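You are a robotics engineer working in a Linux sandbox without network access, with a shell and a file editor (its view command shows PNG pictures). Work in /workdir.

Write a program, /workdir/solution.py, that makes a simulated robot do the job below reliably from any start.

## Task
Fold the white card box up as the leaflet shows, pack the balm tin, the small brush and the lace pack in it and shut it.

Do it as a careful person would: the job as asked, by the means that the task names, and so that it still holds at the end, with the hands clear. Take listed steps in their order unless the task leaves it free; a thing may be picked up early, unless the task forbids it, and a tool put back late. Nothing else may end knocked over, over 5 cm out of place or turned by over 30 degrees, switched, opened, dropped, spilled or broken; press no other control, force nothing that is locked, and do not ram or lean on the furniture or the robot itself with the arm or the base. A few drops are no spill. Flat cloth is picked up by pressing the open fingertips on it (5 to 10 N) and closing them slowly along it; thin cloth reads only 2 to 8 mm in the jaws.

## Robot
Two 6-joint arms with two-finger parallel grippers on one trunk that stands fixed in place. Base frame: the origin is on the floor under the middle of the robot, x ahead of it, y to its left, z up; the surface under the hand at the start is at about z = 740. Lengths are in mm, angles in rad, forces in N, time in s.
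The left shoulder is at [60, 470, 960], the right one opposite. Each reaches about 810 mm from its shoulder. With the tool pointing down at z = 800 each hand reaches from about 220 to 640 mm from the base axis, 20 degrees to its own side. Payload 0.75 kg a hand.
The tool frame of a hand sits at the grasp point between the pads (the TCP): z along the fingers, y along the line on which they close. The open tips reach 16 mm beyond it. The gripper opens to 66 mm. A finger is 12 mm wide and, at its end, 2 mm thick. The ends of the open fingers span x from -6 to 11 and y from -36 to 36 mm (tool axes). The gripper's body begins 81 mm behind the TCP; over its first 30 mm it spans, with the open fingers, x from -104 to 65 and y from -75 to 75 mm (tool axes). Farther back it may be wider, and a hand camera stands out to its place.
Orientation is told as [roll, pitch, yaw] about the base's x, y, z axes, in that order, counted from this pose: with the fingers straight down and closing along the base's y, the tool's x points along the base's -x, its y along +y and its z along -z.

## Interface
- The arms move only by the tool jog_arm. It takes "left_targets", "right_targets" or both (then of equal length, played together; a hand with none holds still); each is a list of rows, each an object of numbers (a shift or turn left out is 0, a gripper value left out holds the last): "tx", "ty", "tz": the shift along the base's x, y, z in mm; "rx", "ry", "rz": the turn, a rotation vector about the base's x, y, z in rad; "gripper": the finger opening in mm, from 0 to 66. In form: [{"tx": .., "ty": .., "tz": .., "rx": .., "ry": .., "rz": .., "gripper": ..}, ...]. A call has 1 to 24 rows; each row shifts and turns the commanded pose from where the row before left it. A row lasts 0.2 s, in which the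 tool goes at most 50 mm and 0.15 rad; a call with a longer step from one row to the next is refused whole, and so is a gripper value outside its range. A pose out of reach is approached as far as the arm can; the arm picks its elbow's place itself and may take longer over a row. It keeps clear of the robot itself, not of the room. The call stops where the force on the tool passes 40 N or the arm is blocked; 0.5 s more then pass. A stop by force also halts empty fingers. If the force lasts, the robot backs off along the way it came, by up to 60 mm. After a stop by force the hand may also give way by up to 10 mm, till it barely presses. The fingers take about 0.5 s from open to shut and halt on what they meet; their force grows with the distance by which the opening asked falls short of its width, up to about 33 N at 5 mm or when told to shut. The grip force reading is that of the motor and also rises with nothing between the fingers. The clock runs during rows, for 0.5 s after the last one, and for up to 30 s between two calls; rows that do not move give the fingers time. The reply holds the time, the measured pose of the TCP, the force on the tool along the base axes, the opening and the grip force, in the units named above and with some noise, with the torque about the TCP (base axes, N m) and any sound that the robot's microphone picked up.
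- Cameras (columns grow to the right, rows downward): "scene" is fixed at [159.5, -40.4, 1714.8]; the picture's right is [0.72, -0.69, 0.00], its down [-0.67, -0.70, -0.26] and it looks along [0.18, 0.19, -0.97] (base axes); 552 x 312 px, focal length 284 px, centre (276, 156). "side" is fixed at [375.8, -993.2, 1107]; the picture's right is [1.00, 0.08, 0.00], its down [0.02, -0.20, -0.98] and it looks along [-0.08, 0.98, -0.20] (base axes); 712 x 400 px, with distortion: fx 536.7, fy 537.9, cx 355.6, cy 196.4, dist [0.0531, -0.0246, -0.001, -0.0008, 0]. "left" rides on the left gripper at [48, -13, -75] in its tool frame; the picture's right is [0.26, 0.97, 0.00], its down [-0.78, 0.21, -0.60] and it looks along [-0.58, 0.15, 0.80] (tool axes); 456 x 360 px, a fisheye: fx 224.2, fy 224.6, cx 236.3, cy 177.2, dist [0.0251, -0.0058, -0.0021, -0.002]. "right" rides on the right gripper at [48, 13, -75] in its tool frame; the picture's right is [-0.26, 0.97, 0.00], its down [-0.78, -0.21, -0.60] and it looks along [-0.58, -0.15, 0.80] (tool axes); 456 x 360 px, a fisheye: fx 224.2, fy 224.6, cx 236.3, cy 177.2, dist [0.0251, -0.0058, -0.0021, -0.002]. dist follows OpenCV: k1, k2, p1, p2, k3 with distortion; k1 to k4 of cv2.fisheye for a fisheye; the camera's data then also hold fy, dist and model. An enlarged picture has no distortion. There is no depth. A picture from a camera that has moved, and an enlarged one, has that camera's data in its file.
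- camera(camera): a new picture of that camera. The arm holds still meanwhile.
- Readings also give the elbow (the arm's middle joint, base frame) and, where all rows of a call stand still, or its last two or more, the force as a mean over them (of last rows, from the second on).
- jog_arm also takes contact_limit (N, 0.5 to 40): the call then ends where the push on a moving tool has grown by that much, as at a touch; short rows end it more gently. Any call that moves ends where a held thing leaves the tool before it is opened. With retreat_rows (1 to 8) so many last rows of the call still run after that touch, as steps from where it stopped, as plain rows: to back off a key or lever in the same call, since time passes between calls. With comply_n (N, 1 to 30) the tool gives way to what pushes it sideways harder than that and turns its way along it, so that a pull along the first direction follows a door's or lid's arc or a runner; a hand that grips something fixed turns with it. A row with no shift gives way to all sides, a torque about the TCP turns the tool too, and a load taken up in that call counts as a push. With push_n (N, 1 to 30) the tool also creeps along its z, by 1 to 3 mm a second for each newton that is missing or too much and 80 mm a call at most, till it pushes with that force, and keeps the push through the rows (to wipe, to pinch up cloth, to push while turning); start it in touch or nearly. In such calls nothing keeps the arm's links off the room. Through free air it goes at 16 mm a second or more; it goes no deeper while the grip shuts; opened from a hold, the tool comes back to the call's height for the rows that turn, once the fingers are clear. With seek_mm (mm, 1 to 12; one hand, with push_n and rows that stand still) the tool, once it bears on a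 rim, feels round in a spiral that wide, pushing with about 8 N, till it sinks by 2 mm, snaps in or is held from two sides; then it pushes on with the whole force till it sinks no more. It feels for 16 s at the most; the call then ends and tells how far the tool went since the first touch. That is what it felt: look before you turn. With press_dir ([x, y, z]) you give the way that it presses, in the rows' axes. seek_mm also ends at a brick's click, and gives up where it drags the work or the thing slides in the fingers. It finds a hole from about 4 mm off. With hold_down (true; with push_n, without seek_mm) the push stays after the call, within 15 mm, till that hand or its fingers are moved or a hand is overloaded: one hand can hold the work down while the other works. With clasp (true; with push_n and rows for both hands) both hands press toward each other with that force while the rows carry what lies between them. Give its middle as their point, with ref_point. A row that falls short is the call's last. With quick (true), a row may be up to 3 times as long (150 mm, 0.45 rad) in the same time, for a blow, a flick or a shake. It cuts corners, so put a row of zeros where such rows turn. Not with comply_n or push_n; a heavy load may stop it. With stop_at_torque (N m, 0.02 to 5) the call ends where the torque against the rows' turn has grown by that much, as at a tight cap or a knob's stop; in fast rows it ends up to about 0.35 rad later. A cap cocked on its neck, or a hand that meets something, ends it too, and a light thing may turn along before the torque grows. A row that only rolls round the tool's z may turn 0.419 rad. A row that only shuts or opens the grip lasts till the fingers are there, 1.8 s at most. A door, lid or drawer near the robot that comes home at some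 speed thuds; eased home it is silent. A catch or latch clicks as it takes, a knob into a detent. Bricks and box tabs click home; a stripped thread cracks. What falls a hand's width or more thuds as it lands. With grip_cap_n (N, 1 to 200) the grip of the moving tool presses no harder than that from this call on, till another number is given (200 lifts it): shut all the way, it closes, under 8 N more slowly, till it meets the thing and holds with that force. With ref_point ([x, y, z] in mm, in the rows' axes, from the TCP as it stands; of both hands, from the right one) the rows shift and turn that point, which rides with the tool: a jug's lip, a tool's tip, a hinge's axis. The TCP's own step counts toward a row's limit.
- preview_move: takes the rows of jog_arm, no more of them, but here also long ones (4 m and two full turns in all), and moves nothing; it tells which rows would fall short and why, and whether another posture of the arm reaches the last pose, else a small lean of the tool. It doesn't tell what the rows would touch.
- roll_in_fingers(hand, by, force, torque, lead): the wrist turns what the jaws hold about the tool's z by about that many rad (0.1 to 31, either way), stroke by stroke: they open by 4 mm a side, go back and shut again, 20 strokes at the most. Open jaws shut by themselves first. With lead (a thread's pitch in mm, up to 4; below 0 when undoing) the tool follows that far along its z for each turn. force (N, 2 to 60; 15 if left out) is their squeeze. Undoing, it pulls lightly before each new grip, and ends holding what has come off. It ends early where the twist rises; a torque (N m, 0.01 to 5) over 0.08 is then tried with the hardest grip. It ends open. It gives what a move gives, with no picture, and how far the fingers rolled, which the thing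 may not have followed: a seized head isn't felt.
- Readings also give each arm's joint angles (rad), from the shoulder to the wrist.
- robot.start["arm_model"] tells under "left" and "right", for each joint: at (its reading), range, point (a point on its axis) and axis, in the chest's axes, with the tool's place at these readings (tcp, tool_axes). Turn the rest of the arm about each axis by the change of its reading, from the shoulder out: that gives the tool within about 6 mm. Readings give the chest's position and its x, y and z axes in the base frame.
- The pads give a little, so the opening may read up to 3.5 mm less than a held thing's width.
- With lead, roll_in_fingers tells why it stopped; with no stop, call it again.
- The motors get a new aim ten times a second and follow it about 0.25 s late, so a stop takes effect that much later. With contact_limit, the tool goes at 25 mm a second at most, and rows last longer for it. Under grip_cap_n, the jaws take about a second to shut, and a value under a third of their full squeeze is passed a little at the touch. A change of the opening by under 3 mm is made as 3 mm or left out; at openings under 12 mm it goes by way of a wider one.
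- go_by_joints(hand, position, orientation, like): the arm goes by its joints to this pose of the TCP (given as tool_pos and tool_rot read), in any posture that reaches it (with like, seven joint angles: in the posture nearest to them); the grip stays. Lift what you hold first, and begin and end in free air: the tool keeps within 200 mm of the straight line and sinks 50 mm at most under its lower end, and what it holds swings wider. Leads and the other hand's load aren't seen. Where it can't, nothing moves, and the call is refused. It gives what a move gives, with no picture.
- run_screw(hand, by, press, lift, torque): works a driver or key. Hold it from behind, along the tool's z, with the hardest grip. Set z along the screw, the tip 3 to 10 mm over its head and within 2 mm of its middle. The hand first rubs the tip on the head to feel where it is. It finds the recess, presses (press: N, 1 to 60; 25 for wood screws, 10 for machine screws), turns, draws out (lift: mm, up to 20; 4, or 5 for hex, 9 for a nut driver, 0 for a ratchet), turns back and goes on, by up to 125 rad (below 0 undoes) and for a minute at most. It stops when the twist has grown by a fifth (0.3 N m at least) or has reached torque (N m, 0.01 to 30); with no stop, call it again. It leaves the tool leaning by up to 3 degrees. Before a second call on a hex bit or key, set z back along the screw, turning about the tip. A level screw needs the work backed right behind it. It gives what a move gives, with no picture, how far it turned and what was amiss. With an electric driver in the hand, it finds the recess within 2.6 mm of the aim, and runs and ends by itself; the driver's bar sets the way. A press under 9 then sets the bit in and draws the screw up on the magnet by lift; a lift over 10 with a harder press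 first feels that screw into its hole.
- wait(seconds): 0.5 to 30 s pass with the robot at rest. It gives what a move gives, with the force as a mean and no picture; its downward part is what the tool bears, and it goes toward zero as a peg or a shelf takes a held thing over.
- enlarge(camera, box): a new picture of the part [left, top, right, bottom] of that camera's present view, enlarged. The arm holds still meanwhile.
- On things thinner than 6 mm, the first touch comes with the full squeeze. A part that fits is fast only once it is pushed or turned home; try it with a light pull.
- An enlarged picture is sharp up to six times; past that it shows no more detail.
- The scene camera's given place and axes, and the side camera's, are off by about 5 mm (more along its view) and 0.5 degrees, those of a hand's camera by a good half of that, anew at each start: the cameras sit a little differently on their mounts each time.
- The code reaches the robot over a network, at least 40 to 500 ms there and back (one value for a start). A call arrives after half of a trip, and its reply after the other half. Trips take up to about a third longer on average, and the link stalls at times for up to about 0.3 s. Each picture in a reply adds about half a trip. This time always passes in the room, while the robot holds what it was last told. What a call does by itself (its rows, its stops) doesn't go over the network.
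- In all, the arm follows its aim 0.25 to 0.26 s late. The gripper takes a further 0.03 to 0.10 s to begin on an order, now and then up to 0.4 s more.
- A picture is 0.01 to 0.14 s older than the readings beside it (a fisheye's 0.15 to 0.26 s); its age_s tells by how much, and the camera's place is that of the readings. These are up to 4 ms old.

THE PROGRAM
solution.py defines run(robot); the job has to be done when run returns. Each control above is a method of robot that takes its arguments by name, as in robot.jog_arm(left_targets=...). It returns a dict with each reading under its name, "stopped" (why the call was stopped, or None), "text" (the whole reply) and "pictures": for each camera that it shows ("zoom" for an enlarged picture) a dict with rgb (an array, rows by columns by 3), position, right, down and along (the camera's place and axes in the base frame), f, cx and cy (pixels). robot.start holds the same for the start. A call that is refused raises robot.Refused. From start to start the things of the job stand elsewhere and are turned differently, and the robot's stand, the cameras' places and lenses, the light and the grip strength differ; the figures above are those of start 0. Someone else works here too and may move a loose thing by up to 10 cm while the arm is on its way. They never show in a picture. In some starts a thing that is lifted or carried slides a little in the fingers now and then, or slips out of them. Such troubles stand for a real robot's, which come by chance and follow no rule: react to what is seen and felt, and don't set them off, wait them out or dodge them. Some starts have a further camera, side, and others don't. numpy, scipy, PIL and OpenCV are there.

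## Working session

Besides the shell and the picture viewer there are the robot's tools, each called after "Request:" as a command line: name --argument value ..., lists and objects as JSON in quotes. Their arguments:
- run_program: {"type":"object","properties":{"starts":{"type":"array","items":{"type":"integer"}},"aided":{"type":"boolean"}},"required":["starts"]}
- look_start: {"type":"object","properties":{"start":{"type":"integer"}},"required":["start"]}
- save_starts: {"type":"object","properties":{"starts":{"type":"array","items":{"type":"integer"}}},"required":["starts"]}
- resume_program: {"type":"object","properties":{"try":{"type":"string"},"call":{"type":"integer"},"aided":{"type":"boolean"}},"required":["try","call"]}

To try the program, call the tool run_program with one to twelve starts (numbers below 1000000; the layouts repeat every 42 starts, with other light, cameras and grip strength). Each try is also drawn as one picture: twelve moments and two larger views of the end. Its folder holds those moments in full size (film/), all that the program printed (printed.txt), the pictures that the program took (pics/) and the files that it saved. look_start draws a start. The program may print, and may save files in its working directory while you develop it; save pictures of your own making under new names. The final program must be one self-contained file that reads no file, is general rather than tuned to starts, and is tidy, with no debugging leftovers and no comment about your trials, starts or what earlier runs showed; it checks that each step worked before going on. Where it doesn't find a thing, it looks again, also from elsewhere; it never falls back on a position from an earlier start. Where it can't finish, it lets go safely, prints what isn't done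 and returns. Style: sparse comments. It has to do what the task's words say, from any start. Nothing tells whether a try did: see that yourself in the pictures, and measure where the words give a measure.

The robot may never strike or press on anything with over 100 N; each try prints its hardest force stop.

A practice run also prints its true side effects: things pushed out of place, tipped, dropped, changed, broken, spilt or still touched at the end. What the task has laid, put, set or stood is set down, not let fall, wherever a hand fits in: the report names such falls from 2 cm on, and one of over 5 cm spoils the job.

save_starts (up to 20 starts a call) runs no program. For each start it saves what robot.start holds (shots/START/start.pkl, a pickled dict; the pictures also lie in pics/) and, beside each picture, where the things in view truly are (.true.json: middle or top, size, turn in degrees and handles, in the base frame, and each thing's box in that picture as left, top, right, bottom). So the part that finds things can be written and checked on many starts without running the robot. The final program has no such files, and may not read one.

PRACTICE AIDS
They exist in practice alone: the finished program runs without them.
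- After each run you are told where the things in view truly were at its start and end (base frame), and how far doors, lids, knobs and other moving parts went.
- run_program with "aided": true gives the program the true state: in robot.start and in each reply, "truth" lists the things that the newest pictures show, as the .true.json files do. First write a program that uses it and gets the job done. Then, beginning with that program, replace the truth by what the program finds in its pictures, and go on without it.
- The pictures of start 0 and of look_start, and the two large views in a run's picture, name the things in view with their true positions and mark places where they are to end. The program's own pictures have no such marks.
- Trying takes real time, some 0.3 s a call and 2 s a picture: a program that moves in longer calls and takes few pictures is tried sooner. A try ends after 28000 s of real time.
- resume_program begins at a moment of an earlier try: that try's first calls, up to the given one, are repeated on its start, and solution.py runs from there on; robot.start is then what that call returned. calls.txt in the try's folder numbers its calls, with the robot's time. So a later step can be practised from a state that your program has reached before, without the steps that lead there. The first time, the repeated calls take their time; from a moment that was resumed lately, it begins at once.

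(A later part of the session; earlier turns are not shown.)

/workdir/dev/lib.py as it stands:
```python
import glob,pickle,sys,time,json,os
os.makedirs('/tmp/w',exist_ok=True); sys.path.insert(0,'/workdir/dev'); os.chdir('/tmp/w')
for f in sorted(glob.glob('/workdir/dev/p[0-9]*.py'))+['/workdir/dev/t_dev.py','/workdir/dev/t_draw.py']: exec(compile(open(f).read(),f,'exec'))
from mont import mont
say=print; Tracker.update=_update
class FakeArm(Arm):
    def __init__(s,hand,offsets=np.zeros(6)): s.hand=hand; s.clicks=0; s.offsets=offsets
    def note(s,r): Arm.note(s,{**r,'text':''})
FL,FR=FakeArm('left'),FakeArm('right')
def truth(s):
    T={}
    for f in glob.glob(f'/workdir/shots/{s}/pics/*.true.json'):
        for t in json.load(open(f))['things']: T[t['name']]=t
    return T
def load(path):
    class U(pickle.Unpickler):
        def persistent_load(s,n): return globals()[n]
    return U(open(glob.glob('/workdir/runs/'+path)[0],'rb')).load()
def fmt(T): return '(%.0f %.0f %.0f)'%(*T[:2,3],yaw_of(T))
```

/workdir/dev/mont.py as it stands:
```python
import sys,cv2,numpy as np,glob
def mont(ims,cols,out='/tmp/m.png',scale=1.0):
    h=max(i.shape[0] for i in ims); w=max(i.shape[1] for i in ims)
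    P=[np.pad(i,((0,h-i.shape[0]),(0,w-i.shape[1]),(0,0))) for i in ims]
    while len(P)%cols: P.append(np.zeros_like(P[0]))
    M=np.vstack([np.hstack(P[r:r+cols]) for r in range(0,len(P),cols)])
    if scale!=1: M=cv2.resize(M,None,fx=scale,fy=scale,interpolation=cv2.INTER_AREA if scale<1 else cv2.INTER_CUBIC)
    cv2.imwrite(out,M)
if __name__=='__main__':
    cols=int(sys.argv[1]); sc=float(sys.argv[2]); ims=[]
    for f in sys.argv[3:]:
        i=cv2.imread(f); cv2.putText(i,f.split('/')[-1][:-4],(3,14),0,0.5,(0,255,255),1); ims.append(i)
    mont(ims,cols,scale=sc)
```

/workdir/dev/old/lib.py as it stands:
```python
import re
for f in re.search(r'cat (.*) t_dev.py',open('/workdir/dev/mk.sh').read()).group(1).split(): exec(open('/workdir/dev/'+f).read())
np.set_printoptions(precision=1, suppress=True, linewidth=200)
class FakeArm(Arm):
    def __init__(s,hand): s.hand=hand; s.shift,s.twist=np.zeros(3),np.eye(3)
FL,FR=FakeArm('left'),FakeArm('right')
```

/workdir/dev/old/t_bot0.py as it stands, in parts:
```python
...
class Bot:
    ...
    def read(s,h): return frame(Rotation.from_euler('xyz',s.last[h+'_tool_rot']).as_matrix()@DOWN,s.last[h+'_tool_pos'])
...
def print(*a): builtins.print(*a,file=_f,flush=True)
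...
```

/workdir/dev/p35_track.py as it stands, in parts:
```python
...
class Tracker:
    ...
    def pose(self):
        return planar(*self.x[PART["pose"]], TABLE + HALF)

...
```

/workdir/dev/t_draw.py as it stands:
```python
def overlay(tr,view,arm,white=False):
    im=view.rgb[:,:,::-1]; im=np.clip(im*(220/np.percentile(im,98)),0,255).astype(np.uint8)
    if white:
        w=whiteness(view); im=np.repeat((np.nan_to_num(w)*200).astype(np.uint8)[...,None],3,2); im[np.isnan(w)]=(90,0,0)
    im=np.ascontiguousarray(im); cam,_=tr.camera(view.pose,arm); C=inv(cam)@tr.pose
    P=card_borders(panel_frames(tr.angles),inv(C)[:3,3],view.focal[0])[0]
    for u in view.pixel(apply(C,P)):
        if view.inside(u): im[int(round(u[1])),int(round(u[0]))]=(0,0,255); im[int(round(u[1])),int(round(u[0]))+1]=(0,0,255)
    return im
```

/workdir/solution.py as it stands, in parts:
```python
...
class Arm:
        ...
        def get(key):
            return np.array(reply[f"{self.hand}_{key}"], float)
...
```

Request:
run_program --starts '[1,3,6,8,16,21]' --aided true

```text
start 1: the program ran to its end; ended at 2296 s after 1810 calls; force stops 7, the hardest at 41 N; side effects: dauber black tipped; dauber black was pushed out of place; kit brush was dropped, not set down; small brush was let fall 5 cm into its place; picture: runs/055_start1/film.png
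truly, at the start (base frame, mm): white card box middle [421.0, 274.0, 741.0], turned -14.0 degrees; balm tin middle [288.0, 50.0, 750.0], turned -9.0 degrees; white card box inside top [421.0, 276.0, 743.0], turned -14.0 degrees; small brush middle [399.0, 11.0, 750.0], turned 126.0 degrees; lace pack middle [598.0, 92.0, 749.0], turned -6.0 degrees; blue cream dauber middle [320.0, -185.0, 769.0], turned -90.0 degrees; black cream dauber middle [395.0, -185.0, 769.0], turned -90.0 degrees; white card box inner wall middle [384.0, 127.0, 741.0], turned to 0.0 degrees (shut 90.0, open 0.0); white cream dauber middle [470.0, -185.0, 769.0], turned -90.0 degrees; white card box back wall middle [444.0, 368.0, 741.0], turned to -0.0 degrees (shut 90.0, open 0.0); white card box left back ear middle [331.0, 395.0, 741.0], turned to 0.0 degrees (shut 90.0, open 0.0); white card box lid middle [466.0, 456.0, 741.0], turned to 0.0 degrees (shut 90.0, open 0.0); white card box left lid wing middle [364.0, 484.0, 741.0], turned to 0.0 degrees (shut 90.0, open 0.0); white card box wall top middle [391.0, 154.0, 741.0], turned to -0.0 degrees (shut 90.0, open 0.0); brown cream jar middle [320.0, -255.0, 760.0], turned -90.0 degrees; white cream jar middle [395.0, -255.0, 760.0], turned -90.0 degrees
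truly, at the end (base frame, mm): white card box middle [300.0, 24.0, 741.0], turned -1.0 degrees; balm tin middle [621.0, -204.0, 750.0], turned -33.0 degrees; white card box inside top [300.0, 25.0, 743.0], turned -1.0 degrees; small brush middle [526.0, -98.0, 750.0], turned 89.0 degrees; lace pack middle [611.0, 85.0, 749.0], turned -7.0 degrees; white card box lid flap middle [305.0, 264.0, 843.0], turned to 43.9 degrees (shut 90.0, open 0.0); white card box left lid wing middle [218.0, 194.0, 812.0], turned to 95.0 degrees (shut 90.0, open 0.0); brown cream jar middle [320.0, -255.0, 760.0], turned -90.0 degrees; white card box lid middle [304.0, 198.0, 794.0], turned to -1.1 degrees (shut 90.0, open 0.0); white card box right lid wing middle [391.0, 191.0, 812.0], turned to 87.8 degrees (shut 90.0, open 0.0); white cream jar middle [395.0, -255.0, 760.0], turned -90.0 degrees
truly, parts that move: white card box inner wall turns from 90 (shut) to 0 (open) degrees: 0 at the start, -0.4 to 126.7 on the way, 101.2 at the end; white card box back wall turns from 90 (shut) to 0 (open) degrees: -0 at the start, -0.7 to 81.5 on the way, 27.7 at the end; white card box left back ear turns from 90 (shut) to 0 (open) degrees: 0 at the start, -22.2 to 166.9 on the way, 86 at the end; white card box lid turns from 90 (shut) to 0 (open) degrees: 0 at the start, -1.1 to 14.5 on the way, -1.1 at the end; white card box left lid wing turns from 90 (shut) to 0 (open) degrees: 0 at the start, 0 to 172 on the way, 95 at the end; white card box wall top turns from 90 (shut) to 0 (open) degrees: -0 at the start, -2.1 to 79.4 on the way, 77.8 at the end; white card box front wall turns from 90 (shut) to 0 (open) degrees: -0 at the start, -0.2 to 90.7 on the way, 89.6 at the end; white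 card box right front ear turns from 90 (shut) to 0 (open) degrees: -0 at the start, -9.9 to 166.2 on the way, 89.6 at the end
Stopped: the small brush can't be picked up. Not done: pack the tin, the brush and the laces; shut the box.

start 3: the program ran to its end; ended at 2829 s after 1829 calls; force stops 8, the hardest at 50 N; side effects: dauber black tipped; dauber black was pushed out of place; picture: runs/055_start3/film.png
truly, at the start (base frame, mm): white card box middle [316.0, 292.0, 741.0], turned 9.0 degrees; balm tin middle [581.0, 108.0, 750.0], turned 166.0 degrees; white card box inside top [316.0, 294.0, 743.0], turned 9.0 degrees; small brush middle [306.0, -41.0, 750.0], turned -138.0 degrees; lace pack middle [473.0, 85.0, 749.0], turned -113.0 degrees; white card box back wall middle [302.0, 387.0, 741.0], turned to -0.0 degrees (shut 90.0, open 0.0); white card box right back ear middle [416.0, 404.0, 741.0], turned to 0.0 degrees (shut 90.0, open 0.0); white card box lid middle [288.0, 477.0, 741.0], turned to -0.0 degrees (shut 90.0, open 0.0); white card box right lid wing middle [392.0, 496.0, 741.0], turned to 0.0 degrees (shut 90.0, open 0.0); white card box right side middle [431.0, 310.0, 741.0], turned to 0.0 degrees (shut 90.0, open 0.0); white card box left back ear middle [187.0, 369.0, 741.0], turned to 0.0 degrees (shut 90.0, open 0.0); box leaflet middle [638.0, 381.0, 873.0], turned -93.0 degrees; white card box lid flap middle [275.0, 563.0, 741.0], turned to 0.0 degrees (shut 90.0, open 0.0); white card box left lid wing middle [183.0, 464.0, 741.0], turned to 0.0 degrees (shut 90.0, open 0.0); white card box left side middle [201.0, 275.0, 741.0], turned to 0.0 degrees (shut 90.0, open 0.0); white card box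 front wall middle [331.0, 197.0, 741.0], turned to -0.0 degrees (shut 90.0, open 0.0)
truly, at the end (base frame, mm): white card box middle [297.0, -74.0, 741.0], turned 20.0 degrees; balm tin middle [340.0, -37.0, 753.0], turned -110.0 degrees; white card box inside top [297.0, -72.0, 743.0], turned 20.0 degrees; small brush middle [281.0, -97.0, 753.0], turned 19.0 degrees; lace pack middle [257.0, -56.0, 752.0], turned 20.0 degrees; brown cream jar middle [270.0, -205.0, 760.0], turned -90.0 degrees
truly, parts that move: white card box back wall turns from 90 (shut) to 0 (open) degrees: -0 at the start, -1.3 to 90.5 on the way, 63.1 at the end; white card box right back ear turns from 90 (shut) to 0 (open) degrees: 0 at the start, -4.7 to 168.2 on the way, 89.2 at the end; white card box lid turns from 90 (shut) to 0 (open) degrees: -0 at the start, -1.2 to 77.5 on the way, 59.5 at the end; white card box right lid wing turns from 90 (shut) to 0 (open) degrees: 0 at the start, 0 to 167.3 on the way, 89.9 at the end; white card box right side turns from 90 (shut) to 0 (open) degrees: 0 at the start, 0 to 137 on the way, 89 at the end; white card box left back ear turns from 90 (shut) to 0 (open) degrees: 0 at the start, -8.7 to 166.2 on the way, 88.9 at the end; white card box lid flap turns from 90 (shut) to 0 (open) degrees: 0 at the start, 0 to 111.7 on the way, 62.7 at the end; white card box left lid wing turns from 90 (shut) to 0 (open) degrees: 0 at the start, 0 to 172 on the way, 95.4 at the end
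The box is folded, packed and shut.

start 6: the program ran to its end; ended at 2023 s after 1613 calls; force stops 2, the hardest at 40 N; side effects: kit brush was dropped, not set down; small brush was let fall 6 cm into its place; picture: runs/055_start6/film.png
truly, at the start (base frame, mm): white card box middle [459.0, 330.0, 741.0], turned 29.0 degrees; balm tin middle [435.0, -10.0, 750.0], turned 101.0 degrees; white card box inside top [458.0, 332.0, 743.0], turned 29.0 degrees; small brush middle [556.0, 62.0, 750.0], turned -171.0 degrees; lace pack middle [609.0, -91.0, 749.0], turned -70.0 degrees; white card box back wall middle [412.0, 415.0, 741.0], turned to -0.0 degrees (shut 90.0, open 0.0); white card box front wall middle [505.0, 246.0, 741.0], turned to -0.0 degrees (shut 90.0, open 0.0); white card box right side middle [561.0, 386.0, 741.0], turned to 0.0 degrees (shut 90.0, open 0.0); blue cream dauber middle [420.0, -185.0, 769.0], turned -90.0 degrees; white card box wall top middle [518.0, 221.0, 741.0], turned to -0.0 degrees (shut 90.0, open 0.0); white card box left side middle [357.0, 275.0, 741.0], turned to 0.0 degrees (shut 90.0, open 0.0); white card box right back ear middle [514.0, 470.0, 741.0], turned to 0.0 degrees (shut 90.0, open 0.0); white card box right front ear middle [607.0, 301.0, 741.0], turned to -0.0 degrees (shut 90.0, open 0.0); white card box inner wall middle [531.0, 197.0, 741.0], turned to 0.0 degrees (shut 90.0, open 0.0); white card box left back ear middle [311.0, 359.0, 741.0], turned to 0.0 degrees (shut 90.0, open 0.0); white card box left front ear middle [404.0, 189.0, 741.0], turned to -0.0 degrees (shut 90.0, open 0.0)
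truly, at the end (base frame, mm): white card box middle [369.0, 37.0, 741.0], turned -7.0 degrees; balm tin middle [702.0, 235.0, 750.0], turned 107.0 degrees; white card box inside top [369.0, 38.0, 743.0], turned -7.0 degrees; small brush middle [703.0, 144.0, 755.0], turned 179.0 degrees; lace pack middle [609.0, -91.0, 749.0], turned -70.0 degrees; white card box lid flap middle [399.0, 277.0, 842.0], turned to 37.4 degrees (shut 90.0, open 0.0); white card box left lid wing middle [305.0, 215.0, 812.0], turned to 94.9 degrees (shut 90.0, open 0.0); white card box lid middle [391.0, 210.0, 794.0], turned to -1.0 degrees (shut 90.0, open 0.0); brown cream jar middle [420.0, -255.0, 760.0], turned -90.0 degrees
truly, parts that move: white card box back wall turns from 90 (shut) to 0 (open) degrees: -0 at the start, -1 to 81.7 on the way, 27.7 at the end; white card box front wall turns from 90 (shut) to 0 (open) degrees: -0 at the start, -0.2 to 90.8 on the way, 89.5 at the end; white card box right side turns from 90 (shut) to 0 (open) degrees: 0 at the start, -0.2 to 137.6 on the way, 88.8 at the end; white card box wall top turns from 90 (shut) to 0 (open) degrees: -0 at the start, -2.2 to 80.3 on the way, 78.7 at the end; white card box left side turns from 90 (shut) to 0 (open) degrees: 0 at the start, 0 to 142.3 on the way, 89 at the end; white card box right back ear turns from 90 (shut) to 0 (open) degrees: 0 at the start, -6.3 to 171.6 on the way, 90.8 at the end; white card box right front ear turns from 90 (shut) to 0 (open) degrees: -0 at the start, -6.3 to 169.7 on the way, 89.6 at the end; white card box inner wall turns from 90 (shut) to 0 (open) degrees: 0 at the start, -4.5 to 125 on the way, 100.3 at the end
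Stopped: the small brush has slipped and can't be found. Not done: pack the tin, the brush and the laces; shut the box.

start 8: the program ran to its end; ended at 859 s after 707 calls; force stops 1, the hardest at 40 N; side effects: none; picture: runs/055_start8/film.png
truly, at the start (base frame, mm): white card box middle [373.0, 204.0, 741.0], turned 13.0 degrees; balm tin middle [289.0, -35.0, 750.0], turned -163.0 degrees; white card box inside top [372.0, 206.0, 743.0], turned 13.0 degrees; small brush middle [415.0, -77.0, 750.0], turned 0.0 degrees; lace pack middle [523.0, -78.0, 749.0], turned 55.0 degrees; white card box front wall middle [395.0, 111.0, 741.0], turned to -0.0 degrees (shut 90.0, open 0.0); white card box back wall middle [350.0, 298.0, 741.0], turned to -0.0 degrees (shut 90.0, open 0.0); white card box left side middle [260.0, 178.0, 741.0], turned to 0.0 degrees (shut 90.0, open 0.0); white card box right side middle [486.0, 231.0, 741.0], turned to 0.0 degrees (shut 90.0, open 0.0); white card box wall top middle [401.0, 84.0, 741.0], turned to -0.0 degrees (shut 90.0, open 0.0); blue cream dauber middle [270.0, -235.0, 769.0], turned -90.0 degrees; white card box left front ear middle [282.0, 83.0, 741.0], turned to -0.0 degrees (shut 90.0, open 0.0); white card box left back ear middle [238.0, 271.0, 741.0], turned to 0.0 degrees (shut 90.0, open 0.0); white card box inner wall middle [408.0, 57.0, 741.0], turned to -0.0 degrees (shut 90.0, open 0.0); black cream dauber middle [345.0, -235.0, 769.0], turned -90.0 degrees; white card box right front ear middle [508.0, 137.0, 741.0], turned to -0.0 degrees (shut 90.0, open 0.0)
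truly, at the end (base frame, mm): white card box middle [331.0, 168.0, 741.0], turned -10.0 degrees; balm tin middle [620.0, -187.0, 750.0], turned 123.0 degrees; white card box inside top [332.0, 170.0, 743.0], turned -10.0 degrees; small brush middle [585.0, -258.0, 750.0], turned 3.0 degrees; lace pack middle [537.0, -148.0, 749.0], turned 61.0 degrees; brown cream jar middle [270.0, -305.0, 760.0], turned -90.0 degrees; white card box left lid wing middle [261.0, 374.0, 742.0], turned to 0.2 degrees (shut 90.0, open 0.0); white card box lid flap middle [379.0, 437.0, 742.0], turned to 0.0 degrees (shut 90.0, open 0.0); white cream jar middle [345.0, -305.0, 760.0], turned -90.0 degrees; white card box left back ear middle [252.0, 279.0, 765.0], turned to -5.4 degrees (shut 90.0, open 0.0); white card box lid middle [364.0, 352.0, 742.0], turned to -0.1 degrees (shut 90.0, open 0.0); black cream jar middle [420.0, -305.0, 760.0], turned -90.0 degrees; blue cream dauber middle [270.0, -235.0, 769.0], turned -90.0 degrees; black cream dauber middle [345.0, -235.0, 769.0], turned -90.0 degrees; white card box back wall middle [348.0, 263.0, 742.0], turned to 0.0 degrees (shut 90.0, open 0.0); white cream dauber middle [420.0, -235.0, 769.0], turned -90.0 degrees
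truly, parts that move: white card box front wall turns from 90 (shut) to 0 (open) degrees: -0 at the start, -0 to 0.8 on the way, 0.1 at the end; white card box back wall turns from 90 (shut) to 0 (open) degrees: -0 at the start, -0.2 to 0.2 on the way, 0 at the end; white card box left side turns from 90 (shut) to 0 (open) degrees: 0 at the start, 0 to 143.5 on the way, 82.5 at the end; white card box right side turns from 90 (shut) to 0 (open) degrees: 0 at the start, -0.1 to 113.9 on the way, 61.3 at the end; white card box wall top turns from 90 (shut) to 0 (open) degrees: -0 at the start, -0.1 to -0 on the way, -0 at the end; white card box left front ear turns from 90 (shut) to 0 (open) degrees: -0 at the start, -19.8 to 0.4 on the way, -5.3 at the end; white card box left back ear turns from 90 (shut) to 0 (open) degrees: 0 at the start, -19.7 to 0.6 on the way, -5.4 at the end; white card box inner wall turns from 90 (shut) to 0 (open) degrees: -0 at the start, -0.2 to -0 on the way, -0.1 at the end
Stopped: the panel sideR doesn't stay up. Not done: fold up the side walls; turn the ears in; lock the front wall; raise the lid; pack the tin, the brush and the laces; shut the box.

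start 16: the program ran to its end; ended at 149 s after 88 calls; force stops 2, the hardest at 40 N; side effects: none; picture: runs/055_start16/film.png
truly, at the start (base frame, mm): white card box middle [516.0, 266.0, 741.0], turned 1.0 degrees; balm tin middle [385.0, 54.0, 750.0], turned -173.0 degrees; white card box inside top [516.0, 267.0, 743.0], turned 1.0 degrees; small brush middle [316.0, -48.0, 750.0], turned 57.0 degrees; lace pack middle [592.0, 28.0, 749.0], turned 28.0 degrees; blue cream dauber middle [370.0, -235.0, 769.0], turned -90.0 degrees; black cream dauber middle [445.0, -235.0, 769.0], turned -90.0 degrees; white card box left front ear middle [401.0, 167.0, 741.0], turned to -0.0 degrees (shut 90.0, open 0.0); white card box inner wall middle [517.0, 114.0, 741.0], turned to -0.0 degrees (shut 90.0, open 0.0); white card box left side middle [400.0, 265.0, 741.0], turned to 0.0 degrees (shut 90.0, open 0.0); white card box wall top middle [517.0, 141.0, 741.0], turned to -0.0 degrees (shut 90.0, open 0.0); white cream dauber middle [520.0, -235.0, 769.0], turned -90.0 degrees; white card box front wall middle [517.0, 169.0, 741.0], turned to -0.0 degrees (shut 90.0, open 0.0); brown cream jar middle [370.0, -305.0, 760.0], turned -90.0 degrees; white card box left back ear middle [399.0, 360.0, 741.0], turned to 0.0 degrees (shut 90.0, open 0.0); white cream jar middle [445.0, -305.0, 760.0], turned -90.0 degrees
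truly, at the end (base frame, mm): white card box middle [516.0, 266.0, 741.0], turned 1.0 degrees; balm tin middle [385.0, 54.0, 750.0], turned -173.0 degrees; white card box inside top [516.0, 267.0, 743.0], turned 1.0 degrees; small brush middle [571.0, -139.0, 750.0], turned 60.0 degrees; lace pack middle [592.0, 28.0, 749.0], turned 28.0 degrees; white card box left lid wing middle [409.0, 455.0, 741.0], turned to 0.0 degrees (shut 90.0, open 0.0); brown cream jar middle [370.0, -305.0, 760.0], turned -90.0 degrees; white card box left back ear middle [399.0, 360.0, 741.0], turned to 0.0 degrees (shut 90.0, open 0.0); white cream jar middle [445.0, -305.0, 760.0], turned -90.0 degrees; blue cream dauber middle [370.0, -235.0, 769.0], turned -90.0 degrees; white card box lid middle [514.0, 453.0, 741.0], turned to -0.0 degrees (shut 90.0, open 0.0); white card box left side middle [400.0, 265.0, 741.0], turned to 0.0 degrees (shut 90.0, open 0.0); white card box lid flap middle [514.0, 539.0, 741.0], turned to 0.0 degrees (shut 90.0, open 0.0)
truly, parts that move: white card box left front ear turns from 90 (shut) to 0 (open) degrees: -0 at the start, -0 to -0 on the way, -0 at the end; white card box inner wall turns from 90 (shut) to 0 (open) degrees: -0 at the start, -0 to -0 on the way, -0 at the end; white card box left side turns from 90 (shut) to 0 (open) degrees: 0 at the start, 0 to 0 on the way, 0 at the end; white card box wall top turns from 90 (shut) to 0 (open) degrees: -0 at the start, -0 to -0 on the way, -0 at the end; white card box front wall turns from 90 (shut) to 0 (open) degrees: -0 at the start, -0 to -0 on the way, -0 at the end; white card box left back ear turns from 90 (shut) to 0 (open) degrees: 0 at the start, 0 to 0 on the way, 0 at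 the end; white card box left lid wing turns from 90 (shut) to 0 (open) degrees: 0 at the start, 0 to 0 on the way, 0 at the end; white card box lid turns from 90 (shut) to 0 (open) degrees: -0 at the start, -0 to -0 on the way, -0 at the end
Stopped: the right arm is held up on its way. Not done: fold up the side walls; turn the ears in; lock the front wall; raise the lid; pack the tin, the brush and the laces; shut the box.

start 21: the program ran to its end; ended at 2062 s after 1651 calls; force stops 5, the hardest at 40 N; side effects: none; picture: runs/055_start21/film.png
truly, at the start (base frame, mm): white card box middle [453.0, 235.0, 741.0], turned -16.0 degrees; balm tin middle [551.0, -52.0, 750.0], turned 175.0 degrees; white card box inside top [453.0, 236.0, 743.0], turned -16.0 degrees; small brush middle [408.0, -178.0, 750.0], turned -141.0 degrees; lace pack middle [328.0, 2.0, 749.0], turned -130.0 degrees; white card box left front ear middle [315.0, 172.0, 741.0], turned to -0.0 degrees (shut 90.0, open 0.0); white card box front wall middle [427.0, 142.0, 741.0], turned to -0.0 degrees (shut 90.0, open 0.0); white card box wall top middle [419.0, 115.0, 741.0], turned to -0.0 degrees (shut 90.0, open 0.0); white card box left side middle [341.0, 266.0, 741.0], turned to 0.0 degrees (shut 90.0, open 0.0); white card box inner wall middle [412.0, 89.0, 741.0], turned to -0.0 degrees (shut 90.0, open 0.0); white card box left back ear middle [367.0, 358.0, 741.0], turned to 0.0 degrees (shut 90.0, open 0.0); white card box back wall middle [478.0, 327.0, 741.0], turned to -0.0 degrees (shut 90.0, open 0.0); white card box right front ear middle [538.0, 109.0, 741.0], turned to -0.0 degrees (shut 90.0, open 0.0); white card box right side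 middle [564.0, 203.0, 741.0], turned to 0.0 degrees (shut 90.0, open 0.0); white card box right back ear middle [590.0, 296.0, 741.0], turned to 0.0 degrees (shut 90.0, open 0.0); white card box left lid wing middle [402.0, 446.0, 741.0], turned to 0.0 degrees (shut 90.0, open 0.0)
truly, at the end (base frame, mm): white card box middle [357.0, 7.0, 741.0], turned -7.0 degrees; balm tin middle [412.0, 17.0, 753.0], turned 148.0 degrees; white card box inside top [358.0, 9.0, 743.0], turned -7.0 degrees; small brush middle [330.0, -17.0, 753.0], turned -3.0 degrees; lace pack middle [329.0, 33.0, 752.0], turned 175.0 degrees; brown cream jar middle [370.0, -355.0, 760.0], turned -90.0 degrees; blue cream dauber middle [370.0, -285.0, 769.0], turned -90.0 degrees; white cream jar middle [445.0, -355.0, 760.0], turned -90.0 degrees; black cream dauber middle [445.0, -285.0, 769.0], turned -90.0 degrees; black cream jar middle [520.0, -355.0, 760.0], turned -90.0 degrees
truly, parts that move: white card box left front ear turns from 90 (shut) to 0 (open) degrees: -0 at the start, -14.6 to 167.6 on the way, 89.6 at the end; white card box front wall turns from 90 (shut) to 0 (open) degrees: -0 at the start, -0.4 to 91 on the way, 89.6 at the end; white card box wall top turns from 90 (shut) to 0 (open) degrees: -0 at the start, -2.3 to 79.9 on the way, 77.9 at the end; white card box left side turns from 90 (shut) to 0 (open) degrees: 0 at the start, 0 to 141.6 on the way, 89.7 at the end; white card box inner wall turns from 90 (shut) to 0 (open) degrees: -0 at the start, -2.3 to 125.8 on the way, 101.1 at the end; white card box left back ear turns from 90 (shut) to 0 (open) degrees: 0 at the start, -14.6 to 169.1 on the way, 90 at the end; white card box back wall turns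 from 90 (shut) to 0 (open) degrees: -0 at the start, -0.7 to 90.5 on the way, 87.6 at the end; white card box right front ear turns from 90 (shut) to 0 (open) degrees: -0 at the start, -2.6 to 168.2 on the way, 89.6 at the end
The box is folded, packed and shut.
```

```bash
cd /workdir/runs; for s in 1 6 16; do echo "== $s"; grep -v -E "look [lrs] ok|MARK|ear [fb]ear" 055_start$s/out.txt | cut -c1-140; done
```

```text
== 1
#53 LOST small brush
#102 STOP 1 (left hand): the held thing left th
#106 LOST balm tin
#111 spot balm  s q0.08 553 -34 -8 err 261 -83 2
#112 spot balm  s q0.30 503 147 -8 err 211 98 2
#212 STOP 2 (left hand): the force on the tool 
#215 shift (465 263 -12) (425 255 -12) 2.7
sideL #158 -0 10 23 32 22/32 71 83 #287 f1 p0.0 (423 275 -14) (443 242 -14)
#287 shift (443 242 -14) (425 270 9) 2.9
#401 STOP 2 (left hand): the force on the tool 
#426 STOP 3 (left hand): the force on the tool 
#523 STOP 2 (left hand): the force on the tool 
#533 look l BAD 50/183 err 33 1 4
#535 shift (301 279 -3) (380 270 -36) 3.2
#569 STOP 3 (left hand): the held thing left th
#596 STOP 3 (left hand): the held thing left th
#623 STOP 1 (left hand): the held thing left th
sideR #302 -0 17 23 29 34 37 63 75 78 78 78 79 80 81 #629 f0 p0.5 (423 270 9) (372 277 -38)
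#664 STOP 1 (left hand): the force on the tool 
#688 shift (395 270 -40) (395 270 -18) 2.2
#741 STOP 3 (left hand): the force on the tool 
wingL #633 -0 3 4 8 8 24 67 94 #776 f0 p0.0 (374 277 -38) (419 268 -19)
wingR #779 -0 -1 16/19 17 26 38/36 64 90 #953 f1 p-0.5 (419 267 -19) (376 255 -4)
#986 STOP 2 (left hand): the held thing left th
#1011 STOP 1 (left hand): the held thing left th
flap #956 -0 9 20 33 54 #1040 f1 p0.0 (377 255 -4) (377 225 -4)
inner #1043 0 12/15 19 28 32 41 59 #1193 f0 p0.0 (377 225 -4) (383 283 -5)
#1198 shift (383 283 -5) (335 45 -9) 8.3
#1201 look l BAD 57/100 err 1 1 -0
#1228 look r BAD 36/70 err -4 9 -1
#1260 look l BAD 77/169 err 5 -4 1
#1309 look r BAD 94/190 err 7 -1 0
#1379 look l BAD 77/150 err 1 -3 1
#1431 shift (343 53 -9) (335 45 0) 9.3
#1461 look r BAD 8/143 err -0 9 0
#1461 front est -0 58 sideL=84 fearL=82 | 335 39 741 0 0
#1474 front est 43 24 front=42 inner=25 sideL=82 fearL=86 | 337 38 741 1 0
#1482 STOP 2 (right hand): the force on the tool
#1496 STOP 1 (right hand): the held thing left t
#1500 squeezed [ 58.6 -66.5  26.2] w17.5 g12 Fz5 | front=90 top=31 inner=125 sideR=87 fearR=90 sideL=87 fearL=90 | 343 35 742 0 0
#1557 shift (341 36 2) (335 90 -27) 8.5
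#1582 front est 52 112 front=52 top=37 inner=74 sideR=82 fearR=87 sideL=84 fearL=86 | 331 85 741 -28 0
#1599 STOP 1 (right hand): the held thing left t
#1602 STOP 1 (right hand): the held thing left t
#1605 squeezed [ 55.9 -66.7  21.7] w8.5 g12 Fz2 | front=90 top=58 inner=121 sideR=88 fearR=90 sideL=88 fearL=90 | 333 88 742 -28 0
#1655 TEXT ['heard: click, click']
#1666 shift (334 92 -29) (305 60 0) 2.3
#1721 stood 26 1 43 top=78 inner=101 back=28 flap=44 sideR=89 | 301 52 741 -2 0
#1724 shift (302 57 -1) (305 30 0) 20.4
#1735 small brush cost 3.8
#1747 LOST small brush
#1752 spot small s q0.16 515 -81 70 err -11 17 -19
#1753 spot small s q0.40 402 -147 86 err -124 -49 -3
#1754 spot small s q0.36 187 38 96 err -339 136 7
#1757 spot small l q0.42 406 -141 78 err -120 -43 -11
#1760 small brush [ 228.1 -118.     8.5] 90.0
#1761 spot small s q0.43 402 -145 84 err -124 -47 -5
#1763 small brush cost 0.0
#1766 spot small r q0.32 406 -152 82 err -120 -54 -7
#1769 spot small s q0.43 403 -145 90 err -123 -47 1
#1772 spot small r q0.31 408 -151 80 err -118 -53 -9
#1775 spot small s q0.44 403 -145 90 err -123 -47 1
#1779 spot small r q0.31 407 -151 82 err -119 -53 -7
#1782 spot small s q0.43 403 -144 90 err -123 -46 1
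#1785 spot small r q0.31 410 -151 78 err -116 -53 -11
#1788 spot small s q0.43 402 -145 84 err -124 -47 -5
#1791 spot small r q0.32 406 -152 82 err -120 -54 -7
#1794 spot small s q0.43 402 -145 84 err -124 -47 -5
#1797 spot small r q0.31 406 -152 82 err -120 -54 -7
#1800 spot small s q0.44 402 -145 84 err -124 -47 -5
#1800 STUCK the small brush can't be picked up
END front=90 top=78 inner=101 back=28 flap=44 sideR=90 fearR=90 bearR=90 wingR=88 sideL=89 fearL=90 bearL=86 wingL=95 | 300 24 741 -1 0 [309
== 6
#99 LOST small brush
#118 LOST small brush
#138 LOST small brush
#184 STOP 2 (left hand): the force on the tool 
#214 STOP 1 (left hand): the held thing left th
#249 shift (502 345 32) (485 360 9) 2.7
#263 look l BAD 13/162 err -11 -8 -19 sideL 66/46?3
#327 STOP 2 (left hand): the force on the tool 
#367 STOP 1 (left hand): the held thing left th
sideL #148 -0 18 26 36/34 69 51/47 73 76 82 #372 f1 p0.0 (458 328 28) (523 376 28)
#372 shift (523 376 28) (455 375 -9) 3.2
#454 STOP 3 (left hand): the held thing left th
#558 STOP 3 (left hand): the held thing left th
#586 STOP 3 (left hand): the held thing left th
#613 STOP 3 (left hand): the held thing left th
#638 STOP 3 (left hand): the held thing left th
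sideR #388 0 20 30 37 63 71 78 79 80 80 80 80 81 #698 f0 p0.5 (453 378 -10) (389 391 -13)
wingL #702 0 19/15 35/32 80 95 #788 f0 p0.0 (387 391 -13) (419 398 -15)
#870 STOP 1 (left hand): the held thing left th
wingR #795 -3/1 13/19 21/26 34/37 59 81 85 89 #986 f0 p0.0 (420 397 -15) (399 381 -3)
flap #989 -2 9 22 31 43 #1075 f1 p0.0 (399 381 -3) (387 319 -2)
inner #1078 0 14 22 30 36 51 #1185 f0 p0.0 (388 318 -2) (380 375 -0)
#1190 shift (380 375 -0) (365 15 -9) 9.2
#1220 look r BAD 69/127 err -10 2 -1
#1257 look l BAD 0/163 err 4 -7 -0
#1273 look r BAD 37/141 err -6 0 -1
#1305 look r BAD 60/146 err 1 -11 -1
#1367 look l BAD 70/139 err -2 -8 -1
#1418 shift (369 19 -8) (380 15 -27) 7.0
#1447 front est 4 45 sideL=83 fearL=85 | 385 13 741 -27 0
#1461 look r BAD 87/151 err -6 -2 -1
#1461 front est 36 30 front=43 inner=16 fearL=88 | 387 11 741 -27 0
#1483 squeezed [ 54.3 -69.8  18. ] w8.6 g12 Fz14 | front=90 top=59 inner=121 sideR=88 sideL=88 fearL=90 | 382 6 741 -27 0
#1504 TEXT ['heard: click, click']
#1512 shift (379 3 -28) (365 30 -9) 2.2
#1528 look r BAD 40/147 err -5 0 -0
#1568 stood 26 -0 34 top=79 inner=100 back=28 flap=37 | 369 37 741 -7 0
#1571 small brush cost 30.5
#1585 LOST small brush
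#1591 spot small s q0.19 743 165 -2 err 40 21 -1
#1592 spot small s q0.29 855 107 8 err 152 -37 9
#1593 spot small s q0.30 932 116 0 err 229 -28 1
#1596 spot small l q0.31 723 -58 160 err 20 -202 -19
#1601 spot small r q0.31 658 24 20 err -45 -120 21
#1603 STUCK the small brush has slipped and can't be found
END front=90 top=79 inner=100 back=28 flap=37 sideR=89 fearR=90 bearR=91 wingR=89 sideL=89 fearL=90 bearL=88 wingL=95 | 369 37 741 -7 0 [253
== 16
#74 STOP 2 (right hand): the force on the tool
#77 STOP 2 (right hand): the force on the tool
#77 STUCK the right arm is held up on its way
END  | 516 266 741 1 0 [  71.8 -239.3    7.5] [  47.9 -405.9    8.5] [-134.7 -209.7    8.5]
```

```bash
cd /workdir/dev; cat > lg.py <<'EOF'
# lg run hand i0 i1: readings per call
exec(open('lib.py').read())
L=pickle.load(open(glob.glob('/workdir/runs/'+sys.argv[1])[0]+'/log.pkl','rb')); h=sys.argv[2]
for i in range(int(sys.argv[3]),int(sys.argv[4])+1):
    n,r=L[i]; k=r['kw']
    if h+'_tool_pos' not in r: print(i,n,k.get('camera','')); continue
    rows=k.get(h+'_targets'); 
    if rows is None and n=='jog_arm': continue
    a=FakeArm(h); a.note(r); z=a.read[:3,2]
    d=np.sum([[x.get(c,0) for c in ('tx','ty','tz')] for x in rows or [{}]],0)
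    print(i,len(rows or []),d.round(0),'g',[x['gripper'] for x in rows or [] if 'gripper' in x][-1:],'->',(a.pose[:3,3]-(0,0,740)).round(0),'tilt %.0f'%np.degrees(np.arccos(-z[2])),'w%.1f g%.0f'%(a.width,a.squeeze),a.force.round(0),(r['stopped'] or '')[26:60])
EOF
python3 lg.py 055_start6 left 88 140 | cut -c1-130; python3 lg.py 055_start6 right 88 140 | cut -c1-130 | grep -v -E "camera|enlarge"
```

```text
88 enlarge scene
89 24 [ 217. -346. -212.] g [66.0] -> [496. 140. 148.] tilt 28 w65.7 g0 [-6.  7. -0.] 
90 5 [ 44. -65. -43.] g [66.0] -> [542.  71. 104.] tilt 31 w65.7 g0 [-7.  8.  0.] 
91 1 [  5.  -7. -23.] g [66.0] -> [548.  62.  85.] tilt 33 w65.7 g0 [-5.  4.  2.] 
92 camera left
93 2 [  7.   0. -48.] g [58.0] -> [551.  62.  36.] tilt 33 w57.8 g0 [-7.  8.  2.] 
94 1 [3. 0. 2.] g [58.0] -> [555.  62.  37.] tilt 34 w57.8 g0 [-7.  7.  3.] 
95 1 [ -0.   0. -25.] g [] -> [555.  62.  11.] tilt 33 w57.8 g0 [-8.  7.  4.] 
96 1 [0 0 0] g [0.0] -> [558.  61.  13.] tilt 34 w29.0 g18 [-1.  2.  4.] 
97 1 [ 0.  0. 34.] g [] -> [556.  65.  31.] tilt 33 w23.1 g18 [ 2. -2. -5.] 
98 1 [ 2. -4. 15.] g [] -> [556.  63.  41.] tilt 33 w23.1 g17 [ 3. -3. -5.] 
99 1 [ 2. -2.  6.] g [] -> [559.  62.  46.] tilt 34 w23.1 g18 [ 5. -5. -4.] 
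100 1 [0 0 0] g [37.0] -> [560.  60.  48.] tilt 34 w37.0 g0 [ 0. -2. -4.] 
101 3 [-26.   6.  82.] g [] -> [539.  62. 136.] tilt 35 w37.0 g0 [ 9. -9. -3.] 
102 24 [-197.  323.  186.] g [] -> [333. 386. 336.] tilt 11 w37.0 g0 [ 5. -3.  2.] 
103 5 [-55.  89.  43.] g [] -> [274. 473. 376.] tilt 4 w37.0 g0 [-0. -0. -4.] 
104 1 [ -1.   3. -15.] g [] -> [274. 475. 366.] tilt 2 w37.0 g0 [5. 0. 4.] 
105 enlarge scene
106 24 [ 217. -340. -211.] g [66.0] -> [497. 140. 150.] tilt 26 w66.0 g0 [-6.  7.  0.] 
107 5 [ 48. -70. -47.] g [66.0] -> [545.  69. 103.] tilt 31 w66.0 g0 [-8.  8.  1.] 
108 1 [  6.  -7. -22.] g [66.0] -> [553.  61.  85.] tilt 33 w66.0 g0 [-0.  2.  2.] 
109 camera left
110 2 [ 12.  -5. -48.] g [58.0] -> [561.  55.  32.] tilt 33 w58.1 g0 [-8.  7.  3.] 
111 1 [4. 1. 5.] g [58.0] -> [565.  54.  35.] tilt 33 w58.1 g0 [-7.  7.  3.] 
112 1 [0. 2. 2.] g [58.0] -> [565.  55.  36.] tilt 33 w58.1 g0 [-7.  6.  1.] 
113 1 [ -0.   1. -25.] g [] -> [565.  56.  17.] tilt 33 w58.1 g0 [-5.  4.  3.] 
114 1 [-1. -0. -6.] g [] -> [565.  56.  10.] tilt 33 w58.1 g0 [-7.  6.  4.] 
115 1 [0 0 0] g [0.0] -> [566.  55.  11.] tilt 34 w29.4 g19 [-0.  0.  5.] 
116 1 [ 0.  0. 34.] g [] -> [564.  58.  27.] tilt 32 w24.1 g1 [ 9. -8. -6.] 
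117 1 [ 3. -3. 18.] g [] -> [566.  58.  42.] tilt 33 w23.1 g18 [ 8. -6. -6.] 
118 1 [ 0. -3.  3.] g [] -> [567.  56.  44.] tilt 34 w23.1 g19 [10. -8. -5.] 
119 1 [0 0 0] g [37.4] -> [567.  55.  46.] tilt 34 w37.0 g0 [ 7. -6. -4.] 
120 3 [-23.  15.  82.] g [] -> [552.  66. 134.] tilt 35 w37.0 g0 [ 9. -8. -2.] 
121 24 [-189.  286.  172.] g [] -> [354. 355. 319.] tilt 11 w37.0 g0 [ 6. -4.  3.] 
122 9 [-76. 118.  58.] g [] -> [271. 472. 376.] tilt 4 w37.0 g0 [ 1. -0. -4.] 
123 1 [  2.   4. -15.] g [] -> [274. 475. 365.] tilt 2 w37.0 g0 [ 5. -1.  4.] 
124 enlarge scene
125 24 [ 219. -340. -210.] g [66.0] -> [499. 140. 152.] tilt 26 w66.0 g0 [-6.  5. -1.] 
126 5 [ 48. -70. -47.] g [66.0] -> [549.  68. 105.] tilt 31 w66.0 g0 [-9.  7.  1.] 
127 1 [  4.  -8. -24.] g [66.0] -> [555.  59.  82.] tilt 33 w66.0 g0 [-5.  6.  2.] 
128 camera left
129 2 [  7.  -1. -45.] g [58.0] -> [558.  57.  35.] tilt 33 w58.1 g0 [-8.  7.  3.] 
130 1 [4. 2. 2.] g [58.0] -> [563.  59.  37.] tilt 33 w58.1 g0 [-9.  6.  3.] 
131 1 [ -1.  -1. -25.] g [] -> [563.  61.  11.] tilt 33 w58.1 g0 [-9.  7.  3.] 
132 1 [-1. -2.  0.] g [] -> [565.  58.  12.] tilt 34 w58.1 g0 [-9.  8.  3.] 
133 1 [0 0 0] g [0.0] -> [565.  57.  13.] tilt 34 w28.4 g19 [-4.  4.  4.] 
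134 1 [ 0.  0. 34.] g [] -> [562.  59.  28.] tilt 32 w27.4 g18 [ 4. -2. -6.] 
135 1 [ 3. -2. 19.] g [] -> [565.  58.  43.] tilt 33 w27.4 g18 [ 4. -3. -5.] 
136 1 [ 0. -1.  4.] g [] -> [567.  55.  51.] tilt 34 w27.4 g18 [10. -9. -5.] 
137 7 [136. 103.  -4.] g [] -> [705. 157.  64.] tilt 35 w23.1 g18 [-13.   7.   2.] 
138 1 [ -2.   2. -17.] g [] -> [703. 159.  47.] tilt 33 w23.1 g18 [-16.  10.   2.] 
139 1 [0 0 0] g [36.4] -> [703. 159.  47.] tilt 33 w36.3 g0 [-10.   5.   1.] 
140 3 [-25.   9.  82.] g [] -> [679. 166. 114.] tilt 33 w36.3 g0 [16. -8. -3.] 
```

```bash
cd /workdir/dev; python3 lg.py 055_start16 right 66 79 | cut -c1-130; echo; python3 lg.py 055_start1 right 1474 1484 | cut -c1-130; python3 lg.py 055_start1 left 96 110 | cut -c1-130;  echo "== 3"; grep -v -E "look [lrs] ok|MARK|ear [fb]ear|held thing" ../runs/055_start3/out.txt | cut -c1-140 | sed -n '/^inner/,$p'
```

```text
66 1 [-1. -1. -1.] g [] -> [ 572. -141.    7.] tilt 19 w31.0 g20 [6. 3. 8.] 
67 1 [0 0 0] g [39.0] -> [ 574. -142.    7.] tilt 19 w39.0 g0 [8. 3. 8.] 
68 3 [ -8. -10.  88.] g [] -> [ 561. -153.   78.] tilt 18 w39.0 g0 [12.  7. -4.] 
69 19 [-280. -305.  281.] g [] -> [ 284. -457.  373.] tilt 5 w39.0 g0 [ 0.  1. -4.] 
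70 1 [ -6.  -3. -14.] g [] -> [ 278. -461.  366.] tilt 5 w39.0 g0 [4. 1. 4.] 
71 enlarge scene
72 24 [ 191.  315. -160.] g [66.0] -> [ 473. -150.  201.] tilt 22 w65.9 g0 [-6. -4. -1.] 
73 13 [116. 173. -91.] g [66.0] -> [590.  24. 172.] tilt 37 w65.9 g0 [-20. -15.  14.] 
74 2 [  6.  10. -52.] g [66.0] -> [590.  24. 188.] tilt 38 w65.9 g0 [-5. -4.  1.] nd): the force on the tool passed 
75 2 [  5.  10. -68.] g [66.0] -> [595.  30. 190.] tilt 40 w65.9 g0 [-1. -2.  3.] 
76 2 [  1.   5. -69.] g [66.0] -> [592.  28. 170.] tilt 39 w65.9 g0 [-7. -6.  5.] 
77 2 [  4.   6. -50.] g [66.0] -> [590.  28. 188.] tilt 39 w65.9 g0 [-28. -25.  -4.] nd): the force on the tool passed 

1474 camera right
1477 5 [  7.   2. -17.] g [54.0] -> [ 400. -139.   86.] tilt 48 w54.0 g0 [1. 1. 2.] 
1478 1 [-3. -1. -9.] g [54.0] -> [ 395. -139.   78.] tilt 49 w53.6 g0 [-4. -1.  4.] 
1479 1 [  2.  18. -21.] g [] -> [ 398. -111.   74.] tilt 50 w50.8 g0 [-4.  1. 20.] 
1480 1 [ -1. -10. -17.] g [] -> [ 399. -109.   72.] tilt 50 w49.0 g0 [-0.  6. 29.] 
1481 1 [ -2. -12. -15.] g [] -> [ 399. -109.   71.] tilt 49 w47.7 g0 [ 0. 11. 37.] 
1482 3 [-3. 21. -2.] g [54.0] -> [ 397. -104.   71.] tilt 50 w53.0 g0 [2. 3. 2.] nd): the force on the tool passed 
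1483 4 [-2. 48.  4.] g [54.0] -> [398. -64.  77.] tilt 48 w53.8 g0 [-6. -5.  3.] 
1484 4 [-2. 40. -9.] g [54.0] -> [397. -23.  68.] tilt 48 w54.0 g0 [-7. -8.  5.] 
96 1 [ 1. -0.  3.] g [66.0] -> [288.  55.  31.] tilt 31 w66.0 g0 [-2.  1. -2.] 
97 1 [  3.  -2. -23.] g [] -> [290.  54.  14.] tilt 31 w66.0 g0 [-4.  5.  3.] 
98 1 [ 1. -1. -6.] g [] -> [292.  52.   8.] tilt 32 w66.0 g0 [-5.  6.  3.] 
99 1 [0 0 0] g [0.0] -> [293.  52.   8.] tilt 31 w49.7 g24 [-3.  3.  1.] 
100 1 [-0.  0. 30.] g [] -> [292.  54.  24.] tilt 31 w49.7 g24 [ 1. -1. -6.] 
101 1 [ 1. -2. 15.] g [] -> [295.  52.  39.] tilt 32 w51.1 g0 [ 3. -3. -6.] 
102 20 [265. -36.  -4.] g [] -> [295.  52.  41.] tilt 32 w0.0 g19 [ 0. -1.  0.] d): the held thing left the tool; 
103 15 [265. -36.  -6.] g [] -> [569.  19.  33.] tilt 29 w0.0 g19 [-12.  13.   3.] 
104 1 [-1. -0.  2.] g [] -> [565.  20.  22.] tilt 29 w0.0 g20 [ 11. -10.  -3.] 
105 1 [ 3. -1. 13.] g [] -> [565.  19.  27.] tilt 29 w0.0 g19 [ 7. -5. -6.] 
106 1 [ 2. -0.  8.] g [] -> [568.  17.  37.] tilt 30 w0.0 g19 [ 11. -12.  -4.] 
107 1 [0 0 0] g [57.7] -> [568.  17.  37.] tilt 30 w58.0 g0 [ 13. -14.  -4.] 
108 3 [-22.  12.  83.] g [] -> [552.  27. 124.] tilt 31 w58.0 g0 [ 12. -11.  -2.] 
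109 17 [-276.  437.  237.] g [] -> [269. 464. 377.] tilt 2 w58.0 g0 [ 0. -0. -4.] 
110 1 [ -1.   2. -16.] g [] -> [270. 465. 368.] tilt 2 w58.0 g0 [ 3. -1.  4.] 
== 3
inner #1104 0 12 20 27 38 57 #1235 f0 p0.0 (366 148 -19) (376 187 -18)
#1240 shift (376 187 -18) (335 60 -9) 8.3
#1319 look r BAD 126/264 err -7 3 -1
#1351 look r BAD 0/189 err 4 -6 0
#1449 shift (340 63 -8) (320 105 -9) 13.5
#1473 front est 0 55 sideL=82 | 323 105 741 -8 0
#1487 front est 35 36 front=43 inner=20 | 325 105 741 -7 0
#1492 STOP 1 (right hand): the force on the tool
#1515 squeezed [ 56.2 -70.8  17.6] w9.3 g11 Fz12 | front=91 top=57 inner=121 sideR=88 sideL=88 | 327 104 742 -8 0
#1540 TEXT ['heard: click, click']
#1581 look l BAD 12/103 err -7 -9 1
#1600 stood 27 1 40 top=81 inner=98 back=27 flap=43 | 323 92 741 -7 0
#1603 shift (322 100 -7) (305 15 0) 21.3
#1614 small brush cost 2.1
#1651 small brush [-24.6 -20.4  11.5] 0.0
#1654 lace pack cost 12.9
#1692 lace pack [-33.4  25.4  10.5] 0.0
#1695 balm tin cost 4.0
#1733 balm tin [47.7 15.8 11.5] -126.0
#1754 pinned [  0.9 -66.4  51. ] w0.0 g24 Fz14 |  | 306 7 741 -1 0
#1767 unpinned [-0.4 53.1 50.8] w54.7 g1 Fz3 | back=90 lid=64 | 306 7 741 -1 0
#1774 tucked [  0.7 -50.5  83.1] w0.0 g25 Fz0 | back=86 lid=71 flap=103 | 306 7 741 -1 0
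#1782 left [ -4.2 -88.  102.1] w0.0 g25 Fz-4 | back=89 lid=73 flap=93 | 307 4 741 -1 0
#1786 STOP 1 (right hand): the force on the tool
#1788 STOP 1 (right hand): the force on the tool
#1790 STOP 2 (right hand): the force on the tool
#1792 STOP 2 (right hand): the force on the tool
#1802 look l BAD 15/198 err -4 19 -7 top 79/88?1 inner 100/92?2 back 112/63?3 lid 86/60?9 flap 88/63?2 sideL 100/89?1
#1802 look l BAD 51/213 err -4 19 -7 top 79/88?1 inner 100/92?2 back 112/63?3 lid 86/60?9 flap 88/63?2 sideL 100/89?1
#1808 look l BAD 7/213 err 4 19 -7 top 79/88?1 inner 100/92?2 back 112/65?2 lid 87/58?2 flap 88/63?2 sideL 99/89?1
#1808 look l BAD 81/209 err 4 19 -7 top 79/88?1 inner 100/92?2 back 112/65?2 lid 87/58?2 flap 88/63?2 sideL 99/89?1
#1814 look l BAD 26/249 err 20 18 -7 top 79/88?1 inner 100/92?2 back 112/62?2 lid 88/61?1 flap 88/62?2 sideL 99/89?1 bearL 89/97?0
#1814 look l BAD 49/201 err 20 18 -7 top 79/88?1 inner 100/92?2 back 112/62?2 lid 88/61?1 flap 88/62?2 sideL 99/89?1 bearL 89/97?0
#1820 look l BAD 16/234 err 17 24 -2 top 79/88?1 inner 100/92?2 back 112/63?2 lid 87/60?1 flap 88/63?2
#1820 look l BAD 68/199 err 17 24 -2 top 79/88?1 inner 100/92?2 back 112/63?2 lid 87/60?1 flap 88/63?2
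#1825 lid seen 109 ?0.5 top=88 inner=92 back=63 lid=60 flap=63 wingR=90 | 293 -74 741 20 0
END front=89 top=88 inner=92 back=63 lid=60 flap=63 sideR=89 fearR=90 bearR=89 wingR=90 sideL=89 fearL=90 bearL=89 wingL=95 | 297 -74 741 20
```

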